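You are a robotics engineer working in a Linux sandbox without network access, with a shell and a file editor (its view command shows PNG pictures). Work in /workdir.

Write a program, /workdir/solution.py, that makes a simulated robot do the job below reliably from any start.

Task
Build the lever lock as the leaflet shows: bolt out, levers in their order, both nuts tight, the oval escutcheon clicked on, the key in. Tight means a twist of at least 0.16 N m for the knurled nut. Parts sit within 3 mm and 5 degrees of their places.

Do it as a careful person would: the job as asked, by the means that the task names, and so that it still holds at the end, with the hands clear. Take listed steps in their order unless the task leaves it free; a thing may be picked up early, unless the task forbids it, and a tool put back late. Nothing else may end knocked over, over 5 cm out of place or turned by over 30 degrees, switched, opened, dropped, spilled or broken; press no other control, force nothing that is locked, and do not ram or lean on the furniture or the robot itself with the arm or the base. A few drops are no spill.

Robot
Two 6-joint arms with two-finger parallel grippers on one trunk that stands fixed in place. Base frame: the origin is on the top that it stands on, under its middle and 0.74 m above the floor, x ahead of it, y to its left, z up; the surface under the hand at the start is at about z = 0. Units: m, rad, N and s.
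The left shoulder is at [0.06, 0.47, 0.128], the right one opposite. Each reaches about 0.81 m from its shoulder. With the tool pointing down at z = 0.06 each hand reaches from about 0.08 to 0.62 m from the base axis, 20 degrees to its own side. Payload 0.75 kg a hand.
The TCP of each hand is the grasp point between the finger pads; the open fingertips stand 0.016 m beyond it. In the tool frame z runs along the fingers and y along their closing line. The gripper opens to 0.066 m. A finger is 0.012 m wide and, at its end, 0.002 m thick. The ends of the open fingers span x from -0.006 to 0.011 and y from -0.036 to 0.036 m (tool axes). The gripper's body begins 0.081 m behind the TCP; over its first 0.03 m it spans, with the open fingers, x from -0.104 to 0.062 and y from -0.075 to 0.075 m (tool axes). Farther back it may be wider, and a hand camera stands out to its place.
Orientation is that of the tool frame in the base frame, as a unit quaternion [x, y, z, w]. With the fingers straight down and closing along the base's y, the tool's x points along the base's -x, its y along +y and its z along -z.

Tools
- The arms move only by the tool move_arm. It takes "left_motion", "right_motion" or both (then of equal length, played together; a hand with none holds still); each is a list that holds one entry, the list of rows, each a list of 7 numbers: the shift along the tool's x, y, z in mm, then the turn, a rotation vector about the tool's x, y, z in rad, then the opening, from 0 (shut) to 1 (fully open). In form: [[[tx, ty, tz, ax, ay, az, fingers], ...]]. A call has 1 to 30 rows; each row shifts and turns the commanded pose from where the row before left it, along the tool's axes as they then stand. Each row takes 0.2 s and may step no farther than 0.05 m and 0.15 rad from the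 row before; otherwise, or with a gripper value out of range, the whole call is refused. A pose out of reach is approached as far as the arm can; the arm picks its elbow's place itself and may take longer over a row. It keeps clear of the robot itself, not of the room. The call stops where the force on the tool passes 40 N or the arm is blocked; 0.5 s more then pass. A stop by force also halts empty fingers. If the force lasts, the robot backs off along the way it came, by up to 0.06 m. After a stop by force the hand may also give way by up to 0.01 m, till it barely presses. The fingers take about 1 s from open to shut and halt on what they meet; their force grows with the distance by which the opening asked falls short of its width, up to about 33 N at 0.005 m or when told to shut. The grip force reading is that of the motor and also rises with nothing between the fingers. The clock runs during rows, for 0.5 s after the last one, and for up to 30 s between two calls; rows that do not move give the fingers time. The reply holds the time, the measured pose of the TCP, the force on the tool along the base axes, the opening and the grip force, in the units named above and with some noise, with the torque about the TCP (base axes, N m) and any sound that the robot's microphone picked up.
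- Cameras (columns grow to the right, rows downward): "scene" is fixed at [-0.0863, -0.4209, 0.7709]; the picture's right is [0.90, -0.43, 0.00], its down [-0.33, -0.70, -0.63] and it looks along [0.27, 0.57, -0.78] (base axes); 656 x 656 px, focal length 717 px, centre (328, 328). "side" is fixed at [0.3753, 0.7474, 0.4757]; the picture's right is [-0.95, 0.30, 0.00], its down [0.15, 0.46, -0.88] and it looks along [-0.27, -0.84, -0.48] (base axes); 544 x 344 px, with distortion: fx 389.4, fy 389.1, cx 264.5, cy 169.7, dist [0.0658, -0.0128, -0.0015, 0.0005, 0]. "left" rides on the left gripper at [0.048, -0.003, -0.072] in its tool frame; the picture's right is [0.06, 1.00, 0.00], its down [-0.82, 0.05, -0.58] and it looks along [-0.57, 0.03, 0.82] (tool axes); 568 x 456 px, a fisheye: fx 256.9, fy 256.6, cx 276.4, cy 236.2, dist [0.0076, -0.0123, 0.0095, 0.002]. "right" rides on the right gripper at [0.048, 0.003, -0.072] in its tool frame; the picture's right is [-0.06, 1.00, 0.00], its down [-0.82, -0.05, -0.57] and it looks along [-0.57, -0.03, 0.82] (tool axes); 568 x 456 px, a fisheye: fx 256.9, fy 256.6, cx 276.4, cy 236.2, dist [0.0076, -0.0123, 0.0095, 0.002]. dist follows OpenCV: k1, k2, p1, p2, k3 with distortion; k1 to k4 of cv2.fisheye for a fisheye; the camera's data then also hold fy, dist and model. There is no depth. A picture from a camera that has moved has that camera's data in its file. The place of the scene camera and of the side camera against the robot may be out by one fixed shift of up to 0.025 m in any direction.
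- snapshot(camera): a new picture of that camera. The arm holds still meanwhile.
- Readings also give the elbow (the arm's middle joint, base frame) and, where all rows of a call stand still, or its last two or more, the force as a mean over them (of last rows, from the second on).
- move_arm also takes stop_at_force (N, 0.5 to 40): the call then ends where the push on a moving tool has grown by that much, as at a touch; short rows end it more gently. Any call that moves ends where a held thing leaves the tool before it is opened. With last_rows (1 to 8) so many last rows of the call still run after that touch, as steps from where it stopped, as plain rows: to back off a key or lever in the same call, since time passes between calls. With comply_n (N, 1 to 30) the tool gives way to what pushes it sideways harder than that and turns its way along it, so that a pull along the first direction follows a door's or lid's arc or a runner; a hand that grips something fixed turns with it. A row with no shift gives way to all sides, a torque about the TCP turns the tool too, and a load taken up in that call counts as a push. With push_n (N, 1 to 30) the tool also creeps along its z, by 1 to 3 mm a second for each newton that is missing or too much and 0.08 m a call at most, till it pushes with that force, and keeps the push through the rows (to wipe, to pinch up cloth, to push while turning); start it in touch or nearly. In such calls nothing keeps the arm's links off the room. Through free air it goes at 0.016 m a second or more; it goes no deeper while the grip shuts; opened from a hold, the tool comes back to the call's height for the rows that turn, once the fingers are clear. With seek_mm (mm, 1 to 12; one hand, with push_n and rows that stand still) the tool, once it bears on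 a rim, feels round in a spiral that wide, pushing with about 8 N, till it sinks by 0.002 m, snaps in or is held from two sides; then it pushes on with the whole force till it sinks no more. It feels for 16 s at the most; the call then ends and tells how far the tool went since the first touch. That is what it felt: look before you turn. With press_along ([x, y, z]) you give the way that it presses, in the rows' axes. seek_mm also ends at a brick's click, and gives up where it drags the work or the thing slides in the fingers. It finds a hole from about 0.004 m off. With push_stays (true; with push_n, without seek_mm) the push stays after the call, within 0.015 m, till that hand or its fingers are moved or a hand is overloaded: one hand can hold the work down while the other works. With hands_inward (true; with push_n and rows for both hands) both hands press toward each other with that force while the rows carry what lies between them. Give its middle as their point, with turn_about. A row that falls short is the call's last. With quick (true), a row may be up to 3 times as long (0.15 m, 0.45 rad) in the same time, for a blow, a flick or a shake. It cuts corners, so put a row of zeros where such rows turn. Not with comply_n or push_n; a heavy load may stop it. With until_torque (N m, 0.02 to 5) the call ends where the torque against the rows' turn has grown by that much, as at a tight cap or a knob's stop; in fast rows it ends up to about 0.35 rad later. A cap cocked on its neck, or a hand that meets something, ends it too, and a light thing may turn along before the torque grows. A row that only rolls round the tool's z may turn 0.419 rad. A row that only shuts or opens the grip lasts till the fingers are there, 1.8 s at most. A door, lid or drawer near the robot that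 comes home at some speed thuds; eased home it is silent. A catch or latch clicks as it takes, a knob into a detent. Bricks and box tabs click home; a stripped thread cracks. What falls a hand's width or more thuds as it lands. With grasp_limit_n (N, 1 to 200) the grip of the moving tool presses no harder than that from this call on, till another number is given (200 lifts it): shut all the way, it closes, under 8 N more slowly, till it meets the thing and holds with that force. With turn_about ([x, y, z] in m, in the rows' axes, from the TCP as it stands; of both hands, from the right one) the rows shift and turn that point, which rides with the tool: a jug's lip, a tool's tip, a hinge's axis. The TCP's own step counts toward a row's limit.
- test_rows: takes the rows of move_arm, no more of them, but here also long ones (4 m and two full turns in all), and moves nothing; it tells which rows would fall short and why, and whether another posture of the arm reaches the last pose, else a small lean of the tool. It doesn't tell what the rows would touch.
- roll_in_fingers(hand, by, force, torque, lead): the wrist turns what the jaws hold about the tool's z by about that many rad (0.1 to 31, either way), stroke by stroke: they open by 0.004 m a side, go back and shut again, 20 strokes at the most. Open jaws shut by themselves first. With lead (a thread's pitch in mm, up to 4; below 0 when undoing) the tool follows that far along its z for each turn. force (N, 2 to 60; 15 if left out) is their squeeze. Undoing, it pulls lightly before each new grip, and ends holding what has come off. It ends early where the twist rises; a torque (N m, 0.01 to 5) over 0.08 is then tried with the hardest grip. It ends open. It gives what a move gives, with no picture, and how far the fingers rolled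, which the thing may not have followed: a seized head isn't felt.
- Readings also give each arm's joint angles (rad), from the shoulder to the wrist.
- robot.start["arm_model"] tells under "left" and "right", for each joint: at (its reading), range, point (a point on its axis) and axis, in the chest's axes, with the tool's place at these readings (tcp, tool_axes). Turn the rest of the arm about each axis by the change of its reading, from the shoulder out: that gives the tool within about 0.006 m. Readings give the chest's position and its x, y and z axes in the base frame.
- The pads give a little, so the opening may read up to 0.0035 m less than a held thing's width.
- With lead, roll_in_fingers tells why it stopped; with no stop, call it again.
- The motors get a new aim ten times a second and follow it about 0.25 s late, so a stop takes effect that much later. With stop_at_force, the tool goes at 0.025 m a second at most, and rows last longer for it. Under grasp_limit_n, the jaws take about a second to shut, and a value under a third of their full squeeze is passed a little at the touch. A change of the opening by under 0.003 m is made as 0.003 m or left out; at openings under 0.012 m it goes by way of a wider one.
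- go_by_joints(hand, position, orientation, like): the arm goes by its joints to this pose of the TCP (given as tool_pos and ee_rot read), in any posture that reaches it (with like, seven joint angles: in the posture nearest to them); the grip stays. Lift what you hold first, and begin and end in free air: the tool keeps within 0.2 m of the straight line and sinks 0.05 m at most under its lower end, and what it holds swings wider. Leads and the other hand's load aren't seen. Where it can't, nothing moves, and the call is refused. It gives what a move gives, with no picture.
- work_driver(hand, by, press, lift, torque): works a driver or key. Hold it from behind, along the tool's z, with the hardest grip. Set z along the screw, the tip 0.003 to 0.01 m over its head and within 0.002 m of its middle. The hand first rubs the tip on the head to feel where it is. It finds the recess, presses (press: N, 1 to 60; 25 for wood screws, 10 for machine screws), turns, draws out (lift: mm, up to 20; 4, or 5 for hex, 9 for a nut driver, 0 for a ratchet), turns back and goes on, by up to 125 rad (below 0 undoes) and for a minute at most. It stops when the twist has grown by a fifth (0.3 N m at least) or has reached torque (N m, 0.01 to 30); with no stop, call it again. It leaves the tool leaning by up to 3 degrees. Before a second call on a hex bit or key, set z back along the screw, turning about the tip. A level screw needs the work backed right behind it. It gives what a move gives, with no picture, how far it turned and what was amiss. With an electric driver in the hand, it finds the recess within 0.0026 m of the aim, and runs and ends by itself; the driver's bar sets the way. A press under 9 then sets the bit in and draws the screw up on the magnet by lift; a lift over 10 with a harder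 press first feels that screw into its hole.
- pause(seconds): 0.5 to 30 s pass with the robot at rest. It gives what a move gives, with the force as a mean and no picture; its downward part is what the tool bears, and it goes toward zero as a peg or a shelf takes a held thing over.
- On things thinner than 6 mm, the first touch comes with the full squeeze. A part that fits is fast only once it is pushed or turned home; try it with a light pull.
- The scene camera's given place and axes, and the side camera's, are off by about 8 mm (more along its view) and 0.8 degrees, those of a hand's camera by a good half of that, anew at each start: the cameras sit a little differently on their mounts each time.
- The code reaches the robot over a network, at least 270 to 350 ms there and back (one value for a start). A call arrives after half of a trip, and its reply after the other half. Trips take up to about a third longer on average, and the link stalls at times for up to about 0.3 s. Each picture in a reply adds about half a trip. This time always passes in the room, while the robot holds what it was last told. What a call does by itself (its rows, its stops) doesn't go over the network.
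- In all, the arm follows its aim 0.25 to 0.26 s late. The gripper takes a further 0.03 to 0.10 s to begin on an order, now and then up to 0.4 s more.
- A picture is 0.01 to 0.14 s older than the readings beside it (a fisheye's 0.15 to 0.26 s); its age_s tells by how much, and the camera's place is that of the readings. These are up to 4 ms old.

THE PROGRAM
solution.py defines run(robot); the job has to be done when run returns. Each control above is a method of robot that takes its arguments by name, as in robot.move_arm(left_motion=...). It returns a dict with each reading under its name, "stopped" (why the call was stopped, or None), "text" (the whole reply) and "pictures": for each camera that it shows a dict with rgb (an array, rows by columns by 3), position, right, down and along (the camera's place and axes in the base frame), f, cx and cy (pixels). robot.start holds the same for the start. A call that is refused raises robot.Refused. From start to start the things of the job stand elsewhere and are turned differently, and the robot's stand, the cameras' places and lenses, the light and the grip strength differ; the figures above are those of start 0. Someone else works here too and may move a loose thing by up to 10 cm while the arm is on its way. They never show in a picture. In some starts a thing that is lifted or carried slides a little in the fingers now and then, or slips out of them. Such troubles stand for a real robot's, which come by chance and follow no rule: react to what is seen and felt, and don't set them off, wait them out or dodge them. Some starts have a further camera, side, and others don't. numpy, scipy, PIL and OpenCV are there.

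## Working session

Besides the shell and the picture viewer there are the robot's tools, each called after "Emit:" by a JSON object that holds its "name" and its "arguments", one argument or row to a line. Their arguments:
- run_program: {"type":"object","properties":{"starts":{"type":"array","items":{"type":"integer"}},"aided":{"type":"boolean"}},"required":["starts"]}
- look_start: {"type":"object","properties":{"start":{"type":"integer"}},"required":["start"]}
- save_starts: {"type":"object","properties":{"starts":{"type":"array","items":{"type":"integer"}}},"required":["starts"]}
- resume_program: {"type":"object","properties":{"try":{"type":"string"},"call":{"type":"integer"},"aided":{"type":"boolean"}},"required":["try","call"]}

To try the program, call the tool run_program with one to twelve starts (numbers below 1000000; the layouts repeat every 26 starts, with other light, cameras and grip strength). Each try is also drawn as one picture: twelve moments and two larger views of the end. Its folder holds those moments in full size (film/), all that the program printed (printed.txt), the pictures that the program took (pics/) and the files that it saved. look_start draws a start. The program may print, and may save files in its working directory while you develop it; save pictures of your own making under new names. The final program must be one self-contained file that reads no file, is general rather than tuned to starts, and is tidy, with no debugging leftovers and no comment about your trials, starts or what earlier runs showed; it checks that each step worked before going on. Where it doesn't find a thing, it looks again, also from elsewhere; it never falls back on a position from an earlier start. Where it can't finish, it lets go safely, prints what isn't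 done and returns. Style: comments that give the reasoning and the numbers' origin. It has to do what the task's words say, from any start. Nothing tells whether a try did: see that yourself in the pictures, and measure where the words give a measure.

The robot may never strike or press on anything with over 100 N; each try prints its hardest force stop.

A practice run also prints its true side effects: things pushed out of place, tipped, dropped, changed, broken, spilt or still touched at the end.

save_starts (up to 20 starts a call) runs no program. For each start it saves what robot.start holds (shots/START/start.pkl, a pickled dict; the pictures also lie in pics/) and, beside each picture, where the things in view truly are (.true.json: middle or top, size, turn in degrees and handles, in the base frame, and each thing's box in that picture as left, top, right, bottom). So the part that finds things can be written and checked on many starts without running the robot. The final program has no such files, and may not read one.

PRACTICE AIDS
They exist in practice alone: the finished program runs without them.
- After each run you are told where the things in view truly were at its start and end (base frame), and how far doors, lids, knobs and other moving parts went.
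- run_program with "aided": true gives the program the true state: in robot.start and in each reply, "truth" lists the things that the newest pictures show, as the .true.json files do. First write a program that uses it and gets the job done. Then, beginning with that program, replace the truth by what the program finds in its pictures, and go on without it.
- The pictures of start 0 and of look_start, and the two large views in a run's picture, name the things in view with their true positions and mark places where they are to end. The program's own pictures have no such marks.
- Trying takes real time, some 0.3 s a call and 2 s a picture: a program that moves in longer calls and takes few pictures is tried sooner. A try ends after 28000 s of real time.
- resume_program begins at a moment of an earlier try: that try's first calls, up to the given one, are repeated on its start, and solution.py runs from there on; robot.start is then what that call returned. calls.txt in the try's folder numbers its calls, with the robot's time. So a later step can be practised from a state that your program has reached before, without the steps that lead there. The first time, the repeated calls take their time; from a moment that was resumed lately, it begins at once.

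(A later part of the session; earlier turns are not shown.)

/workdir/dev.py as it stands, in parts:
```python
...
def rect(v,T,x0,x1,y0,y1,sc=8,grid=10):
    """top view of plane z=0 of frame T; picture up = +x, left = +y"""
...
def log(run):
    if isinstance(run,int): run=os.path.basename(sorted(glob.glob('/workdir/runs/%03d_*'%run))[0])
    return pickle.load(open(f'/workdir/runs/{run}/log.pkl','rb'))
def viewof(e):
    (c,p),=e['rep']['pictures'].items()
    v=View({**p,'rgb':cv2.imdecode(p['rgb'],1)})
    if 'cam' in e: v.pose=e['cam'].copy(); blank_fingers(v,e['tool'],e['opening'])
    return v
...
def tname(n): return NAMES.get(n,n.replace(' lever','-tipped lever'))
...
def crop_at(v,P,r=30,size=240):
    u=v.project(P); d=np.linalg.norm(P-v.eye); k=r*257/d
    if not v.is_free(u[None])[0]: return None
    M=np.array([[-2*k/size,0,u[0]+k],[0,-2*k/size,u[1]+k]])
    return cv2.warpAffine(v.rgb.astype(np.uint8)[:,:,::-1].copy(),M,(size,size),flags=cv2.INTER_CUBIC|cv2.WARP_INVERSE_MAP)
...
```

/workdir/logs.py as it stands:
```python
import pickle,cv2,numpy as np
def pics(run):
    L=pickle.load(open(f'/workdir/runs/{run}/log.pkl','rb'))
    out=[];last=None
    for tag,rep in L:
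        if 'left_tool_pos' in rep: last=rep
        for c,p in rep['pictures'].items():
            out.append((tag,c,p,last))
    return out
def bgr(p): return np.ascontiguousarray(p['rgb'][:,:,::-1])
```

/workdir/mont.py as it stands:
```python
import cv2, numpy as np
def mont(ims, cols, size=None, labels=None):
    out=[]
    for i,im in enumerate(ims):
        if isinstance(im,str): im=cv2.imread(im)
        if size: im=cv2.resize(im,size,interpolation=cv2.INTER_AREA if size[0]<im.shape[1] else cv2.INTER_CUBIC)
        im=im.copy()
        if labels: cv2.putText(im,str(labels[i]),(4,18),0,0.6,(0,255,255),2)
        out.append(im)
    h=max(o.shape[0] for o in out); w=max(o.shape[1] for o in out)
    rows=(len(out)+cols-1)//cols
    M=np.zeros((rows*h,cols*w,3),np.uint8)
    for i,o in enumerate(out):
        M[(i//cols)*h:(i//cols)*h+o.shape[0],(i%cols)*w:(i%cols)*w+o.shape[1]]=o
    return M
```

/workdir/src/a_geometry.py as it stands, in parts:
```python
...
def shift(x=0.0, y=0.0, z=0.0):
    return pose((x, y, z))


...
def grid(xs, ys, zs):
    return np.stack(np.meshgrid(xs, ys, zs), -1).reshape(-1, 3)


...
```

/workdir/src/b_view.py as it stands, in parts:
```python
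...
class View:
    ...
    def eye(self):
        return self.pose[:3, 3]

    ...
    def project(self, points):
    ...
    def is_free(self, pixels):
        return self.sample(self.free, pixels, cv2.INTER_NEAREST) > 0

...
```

```bash
cd /workdir && cat sh.py; cat src/d_*; cat s24.py
```

```text
"""sh.py run:n[,n..] ... [-r raw] : fits drawn, cropped"""
from dev import *
ims=[]; raw='-r' in sys.argv; sc=3; cols=3; W=520
for a in sys.argv[1:]:
    if a.startswith('-c'): cols=int(a[2:])
    if a.startswith('-w'): W=int(a[2:])
for a in sys.argv[1:]:
    if a[0]=='-': continue
    r,ns=a.split(':'); L=log(r)
    for n in map(int,ns.split(',')):
        e=L[n-1]; v=viewof(e); items=[(KIT[i].shape,T) for i,T,s in e.get('fits',[])][-1:]
        if items and '-f' not in sys.argv:
            uv=v.project(carry(items[0][1],items[0][0].corners)); c=(uv.min(0)+uv.max(0))/2; h=min(max(np.ptp(uv,axis=0).max()/2+20,50),225)
            c=np.clip(c,h,np.array([568,456])-h); crop=(c[0]-h,c[1]-h,c[0]+h,c[1]+h)
        else: crop=(56,0,512,456); h=228
        k=W/(2*h)
        for it in ([[]] if raw else [])+[items or [(WORLD,np.eye(4))]]:
            im=cv2.resize(overlay(v,it,k,crop),(W,W)); cv2.putText(im,f'{r[4:]}:{n}',(4,16),0,0.55,(0,255,255),2); ims.append(im)
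while len(ims)%cols: ims.append(ims[0]*0)
cv2.imwrite('v/a.png',np.vstack([np.hstack(ims[i:i+cols]) for i in range(0,len(ims),cols)]))

# --------------------------------------------------------------------------------------
# The fingers, in the tool frame. Measured in hand pictures taken at several openings: each is
# a triangular frame whose inner face leans in by 1 in 10, so that the tips meet first.
# --------------------------------------------------------------------------------------

TIP = 16.0                          # the tips stand this far beyond the TCP
PAD = 3.15                          # x of the middle of the 10 mm wide tips
WIDEST = 66.0


def on_finger(x, z, thickness=0.0):
    return (x, 0.1 * (TIP - z) + thickness, z)


def bulge(angles, thickness):
    return [on_finger(16.3 + 11.2 * np.cos(a), -49.7 + 11.2 * np.sin(a), thickness) for a in np.radians(angles)]


# The edges of a finger that its own camera sees against the background.
FINGER_EDGES = [[on_finger(-1.8, TIP), on_finger(8.1, TIP)],
                [on_finger(-1.8, TIP), on_finger(-25.1, -50)],
                [on_finger(8.1, TIP, 1.55), on_finger(17.84, -32, 18.46)],
                bulge(range(-20, 51, 10), 18.85),
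                [on_finger(-15, -55.5), on_finger(16, -55.5)]]
# Convex pieces that make up a finger: the tip, the middle and the root.
FINGER_PIECES = [[on_finger(x, z, t) for z, xs, thick in sections for x in xs for t in (0, thick)] for sections in (
    [(TIP, (-1.8, 8.1), 1.6), (-36, (-20.2, 18.7), 19)],
    [(-36, (-20.2, 18.7), 19), (-42, (-22.3, 24.7), 19), (-47, (-24, 27.4), 19), (-54, (-26, 27.4), 19),
     (-60, (-24, 21), 19)],
    [(-60, (-19, 19), 19), (-78, (-19, 19), 19)])]


def both_fingers(points, opening):
    return [np.asarray(points) * (1, side, 1) + (0, side * opening / 2, 0) for side in (1, -1)]


def finger_points():
    points = []
    for z in (16, 14, 12, 9, 6, 2, -3, -9, -16, -25, -36, -47, -60):
        back, thick = TIP - z, min(1.6 + 0.35 * (TIP - z), 19)
        for x in np.linspace(-1.8 - 0.35 * back, 8.1 + 0.2 * back + 8 * (z < -40), 5):
            points += [on_finger(x, z, t) for t in (0, thick / 2, thick)]
    return np.array(points)


FINGER = finger_points()
# The rest of the hand, as the other hand's camera shows it: the fingers' rail, the camera on
# its stalk, the block that stands out opposite to it, and the wrist.
BODY = np.vstack([grid(np.linspace(-32, 32, 6), np.linspace(-75, 75, 13), [-76, -112]),
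                  grid([40, 52], [-8, 8], [-68]), grid([62], [-8, 8], [-78, -90]),
                  *(grid([x], [-24, -8, 8, 24], [z]) for x, z in
                    [(-46, -115), (-60, -108), (-75, -101), (-90, -96), (-104, -101), (-114, -124)]),
                  grid([-36, 0, 36], [-36, 0, 36], [-135, -170, -205, -240])])
# The robot keeps the fingers and this much of the body away from its own shoulder, whose two
# round steps are (radius, height). These are the sizes at which test_rows begins to refuse a pose.
GUARDED = BODY[BODY[:, 0] > -80]
SHOULDER = [(114, 84), (90, 134)]


def along_all_edges(corners, steps=5):
    """Points on all lines between the corners: a fisheye bends a convex body's edges."""
    corners = np.asarray(corners, float)
    parts = np.linspace(0, 1, steps + 1)[:, None, None, None]
    return (corners * parts + corners[:, None] * (1 - parts)).reshape(-1, 3)


def blank_fingers(view, tool, opening, margin=2):
    """Marks what the fingers cover in a hand picture as not to be seen."""
    covered = np.zeros_like(view.free)
    for piece in FINGER_PIECES:
        for points in both_fingers(along_all_edges(piece), opening):
            pixels = view.project(carry(tool, points)).astype(np.float32)
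            cv2.fillConvexPoly(covered, np.round(16 * cv2.convexHull(pixels)).astype(np.int32), 1, shift=4)
    view.free[cv2.dilate(covered, cv2.getStructuringElement(cv2.MORPH_ELLIPSE, (2 * margin + 1,) * 2)) > 0] = 0


def find_fingers(view, tool, opening):
    """Where the tool truly is for this camera, from the outline of its dark, open fingers."""
    lines = [(a, b, -side * Y) for edge in FINGER_EDGES
             for side, points in zip((1, -1), both_fingers(edge, opening)) for a, b in zip(points, points[1:])]
    shape = Shape([], lines, spacing=1.5)
    index, pixels, normals, _ = view.outline(shape, tool)
    # Of many shifts, take the one where it is darkest just inside the outline and lightest outside.
    cores = both_fingers(on_finger(0, -25, 6), opening)
    inward = view.project(carry(tool, np.where(shape.points[index, 1:2] > 0, *cores))) - pixels
    normals *= np.sign((normals * inward).sum(1))[:, None]
    light = np.log(cv2.GaussianBlur(view.rgb.max(2), (0, 0), 2) + 10)
    steps = np.arange(-12, 12.1, 1.5)
    shifts = np.stack(np.meshgrid(steps, steps, steps), -1).reshape(-1, 3)
    at = view.project(carry(tool, shape.points[index[::2]] + shifts[:, None]))
    contrast = view.sample(light, at - 4 * normals[::2]) - view.sample(light, at + 4 * normals[::2])
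    best = shifts[(np.clip(contrast, -0.7, 0.7) * view.is_free(at)).mean(1).argmax()]
    # Only the edge at the fingers' root tells their distance, so the fit starts from several.
    cov = doubt((5, 5, 5, 0.7, 0.7, 0.7))
    first = fit(shape, tool @ pose(best), [view], cov, (6, 4, 3))
    return max((fit(shape, first.pose @ shift(-0.1 * z, 0, z), [view], cov, (6, 4, 3, 2, 1.5), tool)
                for z in np.arange(-4, 4.1, 0.8)), key=lambda found: found.support)
# replay examine with upset on logged snapshots
from dev import *
import time
def rep(run,name,ns,upset=True,L=None):
    L=L or log(run); sc=state_at(run,ns[0],L); p=[p for p in sc.parts if p.name==name][0]; p.upset=upset
    if name in('escutcheon','key'): sc.fix(sc.parts[9]) if sc.parts[9].pose is None or True else 0
    F=[]
    for n in ns:
        e=L[n-1]; F.append(Foreground(viewof(e),sc.ground()))
        T=[t for t in e['rep']['truth'] if t['name']==tname(name)]
        C=[t for x in L for t in x['rep'].get('truth') or [] if t['name']=='lever lock case'][0]
        m=np.array(T[0]['centre'])*1000-np.r_[np.array(C['centre'][:2])*1000,12]
        t0=time.time(); hint=p.pose
        spot=carry(hint,p.mark) if hint is not None and np.linalg.norm(p.middle-m)<25 else m
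        fs=examine(p,spot,F,sc.relief(p),sc.things(p),[hint] if hint is not None else [])
        b=fs[0]; rv=[f for f in fs if p.apart(f.pose,b.pose)[1]>30][:1]
        print(run,n,name,'true',m.round(),T[0]['tilt'],'| best',round(b.rating,2),round(b.support,2),'t%.0f'%tilt_of(b.pose),(carry(b.pose,p.shape.middle)-m).round(1),'rival',[(round(f.rating,2),int(tilt_of(f.pose))) for f in rv],'%.0fs'%(time.time()-t0),flush=True)
    return fs,sc,p
if __name__=='__main__':
    rep(sys.argv[1],sys.argv[2],[int(a) for a in sys.argv[3].split(',')])
```

```bash
cd /workdir && cat > s31.py <<'EOF'
# first picture after each given drop, cropped at the part's true place
from dev import *
ims=[]; W=320
for a in sys.argv[1:]:
    s,n=a.split(':'); run=f'024_start{s}' if '_' not in s else s; n=int(n); L=log(run); name=L[n]['tag']
    for i in range(n,len(L)):
        e=L[i]; T=[t for t in e['rep'].get('truth') or [] if t['name']==tname(name)]
        if 'cam' in e and T:
            C=[t for x in L[:i+1] for t in x['rep'].get('truth') or [] if t['name']=='lever lock case'][-1]
            m=np.array(T[0]['centre'])*1000-np.r_[np.array(C['centre'][:2])*1000,12]
            v=viewof(e); v.free[:]=1; im=crop_at(v,m,55,W)
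            if im is not None: break
    cv2.putText(im,f'{s}:{i+1} {name}',(4,16),0,0.5,(0,255,255),1); ims.append(im)
while len(ims)%4: ims.append(ims[0]*0)
cv2.imwrite('v/a.png',np.vstack([np.hstack(ims[i:i+4]) for i in range(0,len(ims),4)]))
EOF
python3 s31.py 84:160 103:332 87:211 100:357 91:370 86:244 103:239 96:380 84:624 90:684 103:636 100:36 89:33 91:303 90:305 86:36
```

```text
(no output)
```

View /workdir/v/a.png

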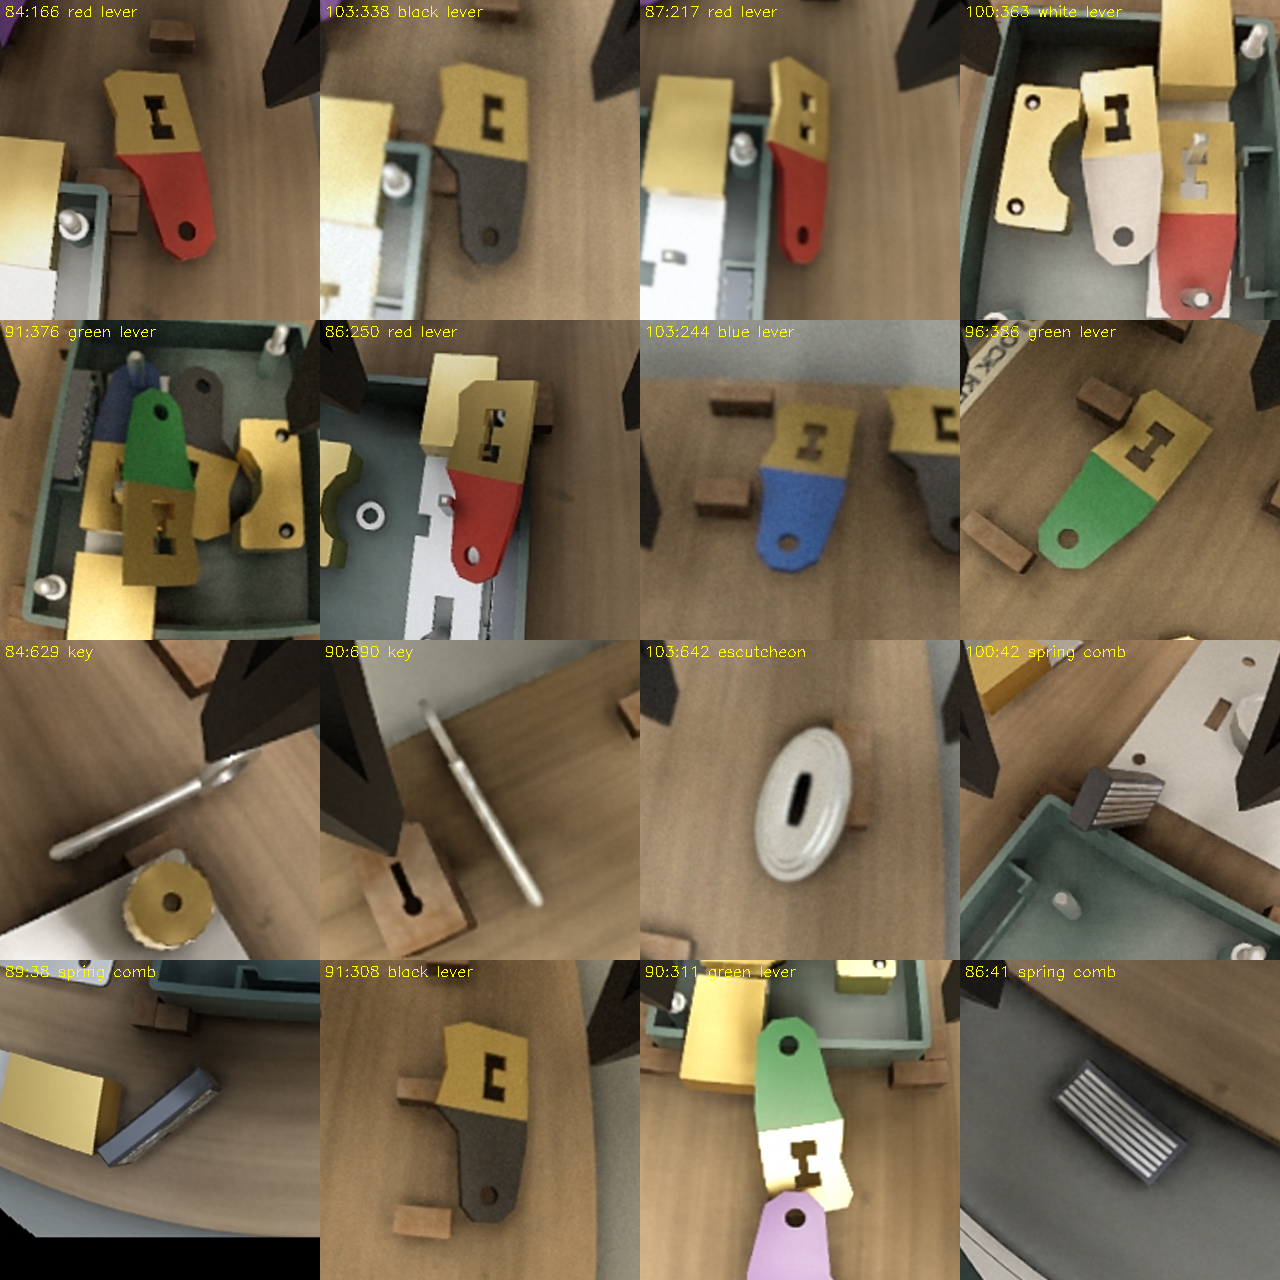

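```bash
cd /workdir && cat > t.py <<'EOF'
from dev import *
ims=[]
for run,(x0,x1,y0,y1),lo in [('024_start96',(-110,-40,205,295),380),('024_start103',(-35,35,205,295),239),('024_start91',(35,105,100,190),303),('024_start103',(-135,-75,-175,-95),660)]:
    L=log(run); c=np.array([(x0+x1)/2,(y0+y1)/2,10])
    E=[(np.linalg.norm((e['cam'][:3,3]-c)*(1,1,0.6)),i) for i,e in enumerate(L) if i>lo and 'cam' in e and viewof.__call__ and i<lo+90]
    k=0
    for _,i in sorted(E):
        v=viewof(L[i])
        if v.is_free(v.project(c+grid([-15,15],[-25,25],[0]))).mean()<1: continue
        im=rect(v,shift(z=10),x0,x1,y0,y1,6.5); ims.append(cv2.resize(im,(585,455))); cv2.putText(ims[-1],f'{run} {i+1} eye{v.eye.round()}',(30,440),0,0.5,(0,255,255),1); k+=1
        if k==1: break
cv2.imwrite('v/a.png',np.vstack([np.hstack(ims[:2]),np.hstack(ims[2:4])]))
EOF
python3 t.py
```

```text
(no output)
```

View /workdir/v/a.png

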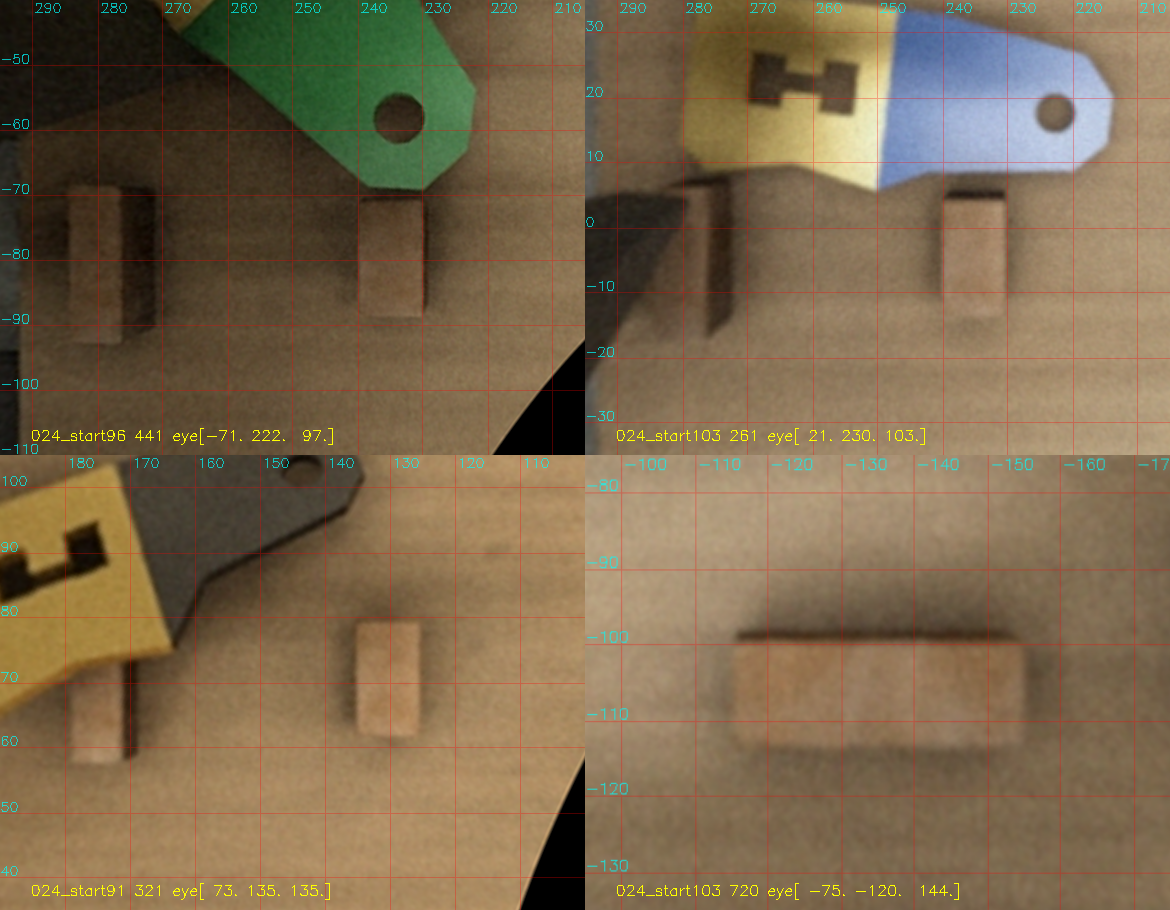

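```bash
cd /workdir && wc -l src/*.py && cat src/e_parts.py
```

```text
   222 src/a_geometry.py
   217 src/b_view.py
    57 src/c_chain.py
    98 src/d_fingers.py
   239 src/e_parts.py
   211 src/f_arm.py
    80 src/g_relief.py
   232 src/h_search.py
   146 src/j_scene.py
   156 src/k_planning.py
   115 src/l_finding.py
   253 src/m_handling.py
   138 src/n_steps.py
   103 src/z_log.py
  2267 total

# --------------------------------------------------------------------------------------
# The kit, measured in close hand pictures. The world frame has its origin under the middle
# of the case, on the board; the bolt shoots along +y. Each part's own axes are those of the
# world once it is in its place.
# --------------------------------------------------------------------------------------

TABLE = -12.0                       # the board is 12 mm thick
BOARD = (-141, 129, -300, 300)
FLOOR, RIM = 3.0, 23.0              # heights of the case's floor and of its walls
PIVOT, KEYHOLE, BOSS = (22, -34), (-10, 8), (-16.5, 7.9)
STUDS = [(41, 49), (-34, -48)]
STUD_TOP, PIVOT_TOP = 36.0, 33.0
THREAD, PITCH = 5.5, 0.8            # a nut slides down its stud to this height, and is screwed from there
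HOLDER = (-76, -250)                # the hole of the key's holder
PLATE, LEVER = 3.0, 2.5             # thickness of the bolt's plate and of a lever
CAP = 2.0                           # and of the cap's plate
LEAFLET = (193, 420, 265)           # how far it leans back, its width and its height


def case_prisms():
    wall = [(35.6, 62), (48.5, 62), (50, 60.5), (50, -60.5), (48.5, -62), (-48.5, -62), (-50, -60.5), (-50, 60.5),
            (-48.5, 62), (8.4, 62), (8.4, 59), (-47, 59), (-47, -59), (47, -59), (47, 59), (35.6, 59)]
    prisms = [Prism(wall, FLOOR, RIM), Prism(rounded_box(-50, 50, -62, 62, 2), 0, FLOOR, rims=""),
              Prism(oval(*KEYHOLE, 5.8), FLOOR, 7, [oval(*KEYHOLE, 3)], rims="t"),
              Prism(oval(*PIVOT, 3), FLOOR, 30, rims=""), Prism(oval(*PIVOT, 1.8), 30, PIVOT_TOP, rims="t"),
              Prism(box(36.75, 38.5, -27.8, 7.8), FLOOR, 11.2, rims="tb")]
    for stud in STUDS:
        prisms += [Prism(oval(*stud, 4.1), FLOOR, RIM, rims="t"), Prism(oval(*stud, 2.5), RIM, STUD_TOP, rims="ts")]
    for side in (1, -1):            # the ward block's two pins, and the two ends of the comb's pocket
        prisms += [Prism(oval(-34, 8 + 18 * side, 2.35), FLOOR, 15.5, rims=""),
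                   Prism(oval(-34, 8 + 18 * side, 1.3), 15.5, 18, rims="t")]
        end = np.array([(47, 22.85), (38.5, 22.85), (38.5, 17.8), (36.75, 17.8), (36.75, 24.6), (47, 24.6)])
        prisms.append(Prism(end * (1, side) + (0, -10), FLOOR, 19))
    return prisms


def fixture_prisms():
    """The case, the blocks that hold it, the key's holder and the board's label."""
    corner = np.array([(50, 48), (59, 48), (59, 71), (38, 71), (38, 62), (50, 62)])
    return case_prisms() + [Prism(corner * (a, b), 0, 9, rims="") for a in (1, -1) for b in (1, -1)] + [
        Prism(box(-19, 15, -12, 12) + HOLDER, 0, 26, [box(-14.5, 3.2, -3.2, 3.2) + HOLDER], rims=""),
        Prism(box(-138, -123.5, 195.5, 293), -1, 0, rims="t", sparse=2)]


def board_prisms():
    """The board, two pegs, and the stands of the escutcheon and of the levers."""
    return [Prism(box(*BOARD), TABLE, 0, rims="tb", sparse=3), Prism(oval(-106, -135, 10, 22), 0, 10, rims=""),
            *(Prism(oval(x, -262, 2, corners=8), 0, 7, rims="") for x in (14, 75)),
            *(Prism(box(x - 6, x + 6, y - 4, y + 56), 0, 10, rims="") for x in (69, -6, -81) for y in (120, 225))]


class Grip:
    """The pads close along `axis` on a part that is `width` wide there, their tips 3 mm beyond
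    `centre`. The hand may pitch about that axis, and stay up to `give` mm higher to keep
    clear. A grip that is not `final` only serves to turn the part over or to move it; one
    with a `cost` is a second choice. The tips keep `clear` mm off the ground; for a thin part
    that is below zero, and they come down on the ground lightly."""

    def __init__(self, centre, axis, width, give, pitches=(0,), final=True, pad=PAD, cost=0, clear=0.7):
        self.width, self.give, self.final, self.cost, self.clear = width, give, final, cost, clear
        across = turn(Z, 90 * axis[0]) @ turn(X, 90 * axis[2]) @ turn(Y, 90 * axis[2])
        self.holds = [pose(centre) @ turn(axis, pitch) @ across @ turn(Z, yaw) @ DOWN @ shift(-pad, 0, 3 - TIP)
                      for pitch in pitches for yaw in (0, 180)]


ANY_PITCH, SOME_PITCH = np.arange(-180, 180, 7.5), np.arange(-50, 51, 10)


class Part:
    """`seat` is its place in the lock; it first meets the lock `entry` mm above that, and may be
    let go `drop` mm above it. It shows its `colour` round the point `mark`. `alike` are moves
    after which it is the same, `rests` the ways that it can lie on a flat top, and `falls` more
    such ways, which only a fall brings about. From its `brinks` it topples over upright."""

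    def __init__(self, name, shape, colour, seat, grips, entry, drop, mark=None, alike=(), rests=(), falls=(), brinks=()):
        self.name, self.shape, self.colour, self.seat = name, shape, colour, seat
        self.grips, self.entry, self.drop = grips, entry, drop
        self.mark = shape.middle if mark is None else np.array(mark, float)
        self.alike, self.usual_rests = [np.eye(4), *alike], [np.eye(4), *rests]
        self.falls, self.brinks = list(falls), list(brinks)
        self.close_up = shape       # its shape with all that shows while it is in the hand
        self.cover = shape          # the shape behind which the case is not to be looked for
        # The cap hides what the hands take their bearings by, and the escutcheon may lie on a rim.
        self.pinned = name not in ("cap", "escutcheon")
        self.pose = None            # where it was seen last
        self.placed = False         # on or in the lock, though perhaps not yet fast
        self.upset = False          # something went wrong with it, so it may lie anyhow
        self.failures = []          # tool poses at which it could not be taken

    @property
    def rests(self):
        return self.usual_rests + self.falls * self.upset

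    def lying(self, turned, spot, level):
        """Its pose when it is turned that way, with its mark over the spot, on a top at that level."""
        x, y, _ = carry(turned, self.mark)
        return shift(spot[0] - x, spot[1] - y, level - carry(turned, self.shape.corners)[:, 2].min()) @ turned

    def nearest_rest(self, T):
        """What is left of that pose once the nearest way of lying flat is taken out of it."""
        return min((T @ alike @ inverse(rest) for rest in self.rests for alike in self.alike), key=tilt_of)

    def levelled(self, T):
        """That pose; if it is within 4 degrees of lying flat, it is made to lie quite flat."""
        left, middle = self.nearest_rest(T), pose(carry(T, self.shape.middle))
        return middle @ turn(np.cross(left[:3, 2], Z), tilt_of(left)) @ inverse(middle) @ T if tilt_of(left) < 4 else T

    def apart(self, A, B):
        """How far two poses of it differ: (mm, degrees)."""
        middle = pose(self.shape.middle)
        return min((gap(A @ alike @ middle, B @ middle) for alike in self.alike), key=lambda both: both[1])

    def is_seated(self, T, pinned):
        """Whether that pose is down in its place; if not `pinned`, to within a few mm."""
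        aside, high, askew = (1.8, 1.5, 4) if pinned else (6, 4, 12)
        middle = pose(self.shape.middle)
        offs = [as_step(inverse(self.seat @ alike @ middle) @ T @ middle) for alike in self.alike]
        return any(np.hypot(*off[:2]) < aside and off[2] < high and np.abs(off[3:5]).max() < askew
                   and (abs(off[5]) < askew or len(offs) > 2) for off in offs)

    @property
    def middle(self):
        return carry(self.pose, self.shape.middle)


def brink(axis, end):
    """A thin part's pose when it is raised by 72 degrees about one of its ends."""
    return pose(end) @ turn(axis, 72) @ pose(-np.array(end))


def comb():
    # Six bright leaves, one for each lever, show on both sides and leave a dark strip below.
    # From afar they run together, and only their common outline is seen.
    body, corners = [Prism(box(-3.6, 3.6, -22, 22), 0, 19)], box(-20.3, 20.3, 3.1, 17.4)
    gaps = [((-20.3, z), (20.3, z)) for leaf in range(5) for z in np.array([4.7, 5.75]) + leaf * LEVER]
    outline, stripes = ([((3.85 * side, *a), (3.85 * side, *b), side * X) for side in (1, -1) for a, b in lines]
                        for lines in (list(zip(corners, np.roll(corners, 1, 0))), gaps))
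    part = Part("spring comb", Shape(body, outline, 1.5), "blued", shift(42.75, -10, FLOOR),
                [Grip((-2.6, 0, 16), Y, 44, 1), Grip((0, 0, 10), Y, 44, 4.5, ANY_PITCH, False),
                 Grip((0, 0, 10), X, 7.7, 4, final=False), Grip((0, 0, 9.5), Z, 19, 2, (0, 180), False)],
                16, 4, alike=[turn(Z, 180)], rests=[turn(Y, 90)])
    part.close_up = Shape(body, outline + stripes, 1.5)
    return part


def ward():
    half = np.array([(-6, 23), (-5, 24), (15, 24), (16, 23), (16, 13.2), (12.6, 11), (8.7, 4.2)])
    outline = np.vstack([half, half[::-1] * (1, -1)])
    shape = Shape([Prism(outline, 0, 16, [oval(0, y, 2.65, corners=16) for y in (18, -18)])], spacing=1.5)
    return Part("ward block", shape, "brass", shift(-34, 8, FLOOR),
                [Grip((4, 0, 10), Y, 48, 3), Grip((5, 0, 8), Y, 48, 4, ANY_PITCH, False),
                 *(Grip((5, y, 9), X, 22, 3, SOME_PITCH, False) for y in (18, -18))], 15, 2,
                rests=[turn(Y, 90), turn(Y, -90)])


def bolt():
    plate = [(13, -7.3), (13, 70), (-13, 70), (-13, 46), (-8, 46), (-8, 37.3), (-13, 37.3), (-13, -7.3)]
    shape = Shape([Prism(plate, 0, 4, [box(-3.5, 3.5, -3.8, 14.8)], rims="t"), Prism(box(-13, 13, 70, 110), 0, 18),
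                   Prism(box(-2, 2, 46, 50), 4, 25.5, rims="ts")], spacing=1.5)
    return Part("bolt", shape, "brass", shift(*PIVOT, FLOOR),
                [Grip((0, 90, 11), Y, 40, 3), Grip((0, 105, 12), X, 26, 2),
                 Grip((0, 90, 9), Y, 40, 3, ANY_PITCH, False), Grip((0, 85, 9), X, 26, 4, SOME_PITCH, False)],
                PIVOT_TOP - FLOOR, 2, (0, 90, 8), rests=[turn(Y, 90), turn(Y, -90)], falls=[turn(X, 172)])


def lever(colour, level, belly, slot):
    """The levers differ in how far their belly stands out and in where the gate's slot is."""
    outline = [(14, 20), (14, 61), (-12, 61), (-belly, 56), (2.9 - belly, 42), (-belly, 28), (-12, 20),
               (-9.1, -4), (-4, -9), (4, -9), (10, -4)]
    gate = [(side * x + (slot if x < 2 else 0), y) for side in (1, -1) for x, y in
            [(4.3, 33.1), (4.3, 38.8), (1.6, 38.8), (1.6, 45.1), (4.3, 45.1), (4.3, 51)][::side]]
    shape = Shape([Prism(outline, 0, LEVER, [oval(0, 0, 3.3), gate], rims="f")],
                  [((14, 27.8, z), (-belly, 27.8, z), out) for z, out in ((LEVER, Z), (0, -Z))], 1.5)
    height = FLOOR + PLATE + level * LEVER
    # The fingers have the most room in the case at its head. Near its shoulder, though, an arm
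    # can only get at the other end. It may drop the last bit once it is on the bolt's stump.
    places = [((14 - belly) / 2, 57.5, 14 + belly, 0), (0.7, 2, 22, 7), ((14 - belly) / 2, 28, 14 + belly, 2)]
    grips = [Grip((x, y, -0.5), X, width, 4, SOME_PITCH[1:-1], cost=cost, clear=-1.2) for x, y, width, cost in places[:2]]
    grips += [Grip((x, y, 1.2), X, width, 4, ANY_PITCH, False, cost=cost / 2, clear=-1.2) for x, y, width, cost in places]
    return Part(colour + " lever", shape, colour, shift(*PIVOT, height), grips, PIVOT_TOP - height, min(26 - height, 10),
                (0, 13, LEVER), falls=[turn(X, 180)], brinks=[brink(X, (0, -9, 0)), brink(-X, (0, 61, 0))])


def cap():
    a = np.radians(np.linspace(-140, 140, 17))
    keyhole = np.vstack([3.1 * np.c_[np.cos(a), np.sin(a)], [(-2.6, 1.85), (-14.8, 1.85), (-14.8, -1.85), (-2.6, -1.85)]])
    holes = [oval(*stud, 2.9) for stud in STUDS] + [oval(*PIVOT, 3.7), box(18.6, 25.5, -1.9, 17.9)]
    shape = Shape([Prism(rounded_box(-50, 50, -62, 62, 3), 0, CAP, holes, rims="t"),
                   Prism(oval(*BOSS, 31.4, 18.9, 32), CAP, 13, [keyhole + KEYHOLE]),
                   Prism(oval(*BOSS, 31.4, 18.9, 32), 13, 15, [oval(*BOSS, 29, 17.2, 32)], rims="t")])
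    part = Part("cap", shape, "steel", shift(z=RIM), [Grip((*BOSS, 8), Y, 40, 3)], STUD_TOP - RIM, 1, (0, 0, CAP))
    # Its holes would be mistaken for the tops of the pins that stand through them.
    part.cover = Shape([Prism(rounded_box(-50, 50, -62, 62, 3), 0, 14)])
    return part


def nut(stud):
    hole = [oval(0, 0, 2.7, corners=16)]
    shape = Shape([Prism(oval(0, 0, 11.7), 5, 14, hole), Prism(oval(0, 0, 5.5, corners=16), 0, 5, hole)], spacing=1.5)
    # The final grip has the nut on the tool's own axis, about which the wrist will turn it.
    return Part("nut", shape, "brass", shift(*stud, RIM + CAP),
                [Grip((0, 0, 9.5), Y, 23.4, 1.5, pad=0), Grip((0, 0, 9.5), Y, 23.4, 3, ANY_PITCH, False),
                 Grip((0, 0, 7), Z, 14, 2, final=False)],
                STUD_TOP - RIM - CAP, 0, alike=[turn(Z, a) for a in range(15, 360, 15)],
                rests=[turn(Y, 90), turn(Y, 180)], falls=[turn(Y, 39)])


def escutcheon():
    # A thin, shiny dome: only its rim and its slot show steadily. That the slot lies higher than
    # the rim is all that tells which way up it is.
    rim, top, slot = oval(0, 0, 28.2, 16.6, 32), oval(0, 0, 17, 7.5), rounded_box(-9.8, 9.8, -3.3, 3.3, 2.5)
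    lines = [((*a, z), (*b, z), out) for ring, z, out in ((rim, 1, Z), (rim, 0, -Z), (slot, 3.5, Z), (slot, 3.4, -Z))
             for a, b in zip(ring, np.roll(ring, 1, 0))]
    shape = Shape([Prism(rim, 0, 1, [top], rims=""), Prism(top, 3.4, 3.5, [slot], rims="")], lines, 1.5)
    grips = [Grip((0, 0, 1), Y, 33, 3, clear=-1.2), Grip((0, 0, 1), X, 56.4, 3, cost=4, clear=-1.2),
             Grip((0, 0, 1.5), Y, 33, 4, ANY_PITCH, False, clear=-1.2)]
    return Part("escutcheon", shape, "steel", shift(*BOSS, RIM + 13), grips, 2, 5, alike=[turn(Z, 180)],
                falls=[turn(X, 180)], brinks=[brink(Y, (28.2, 0, 0))])


def key():
    shape = Shape([Prism(oval(0, 0, 2.65, corners=16), 0, 57, rims="bs"),
                   Prism(oval(0, 70, 14, corners=32), -1.9, 1.9, [oval(0, 70, 7.7)], turn(X, 90)),
                   Prism(box(-13.2, -2, -1.2, 1.2), 5.5, 17)], spacing=1.5)
    grip = Grip((0, 0, 70), X, 28, 5, ANY_PITCH)
    # From straight above, the hand's camera would see the ring alone and not where the tip is.
    grip.holds = [hold for hold in grip.holds if abs(carry(hold, (48, 0, -72))[1]) > 40]
    grips = [grip, Grip((0, 0, 45), X, 5.3, 2, (90, -90), False, cost=3, clear=-1.2)]
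    return Part("key", shape, "steel", shift(*KEYHOLE, FLOOR), grips, RIM + 17.5 - FLOOR, 3, (0, 0, 60),
                rests=[turn(X, 90), turn(X, -90)])


def kit():
    """The parts in the order of the leaflet's steps."""
    levers = [("red", 19.0, -1.4), ("white", 13.2, 1.6), ("blue", 16.1, 0.1),
              ("black", 21.0, -2.4), ("green", 14.6, 0.8), ("purple", 17.6, -0.7)]
    return [comb(), ward(), bolt(), *(lever(colour, level, *cut) for level, (colour, *cut) in enumerate(levers)),
            cap(), *map(nut, STUDS), escutcheon(), key()]
```

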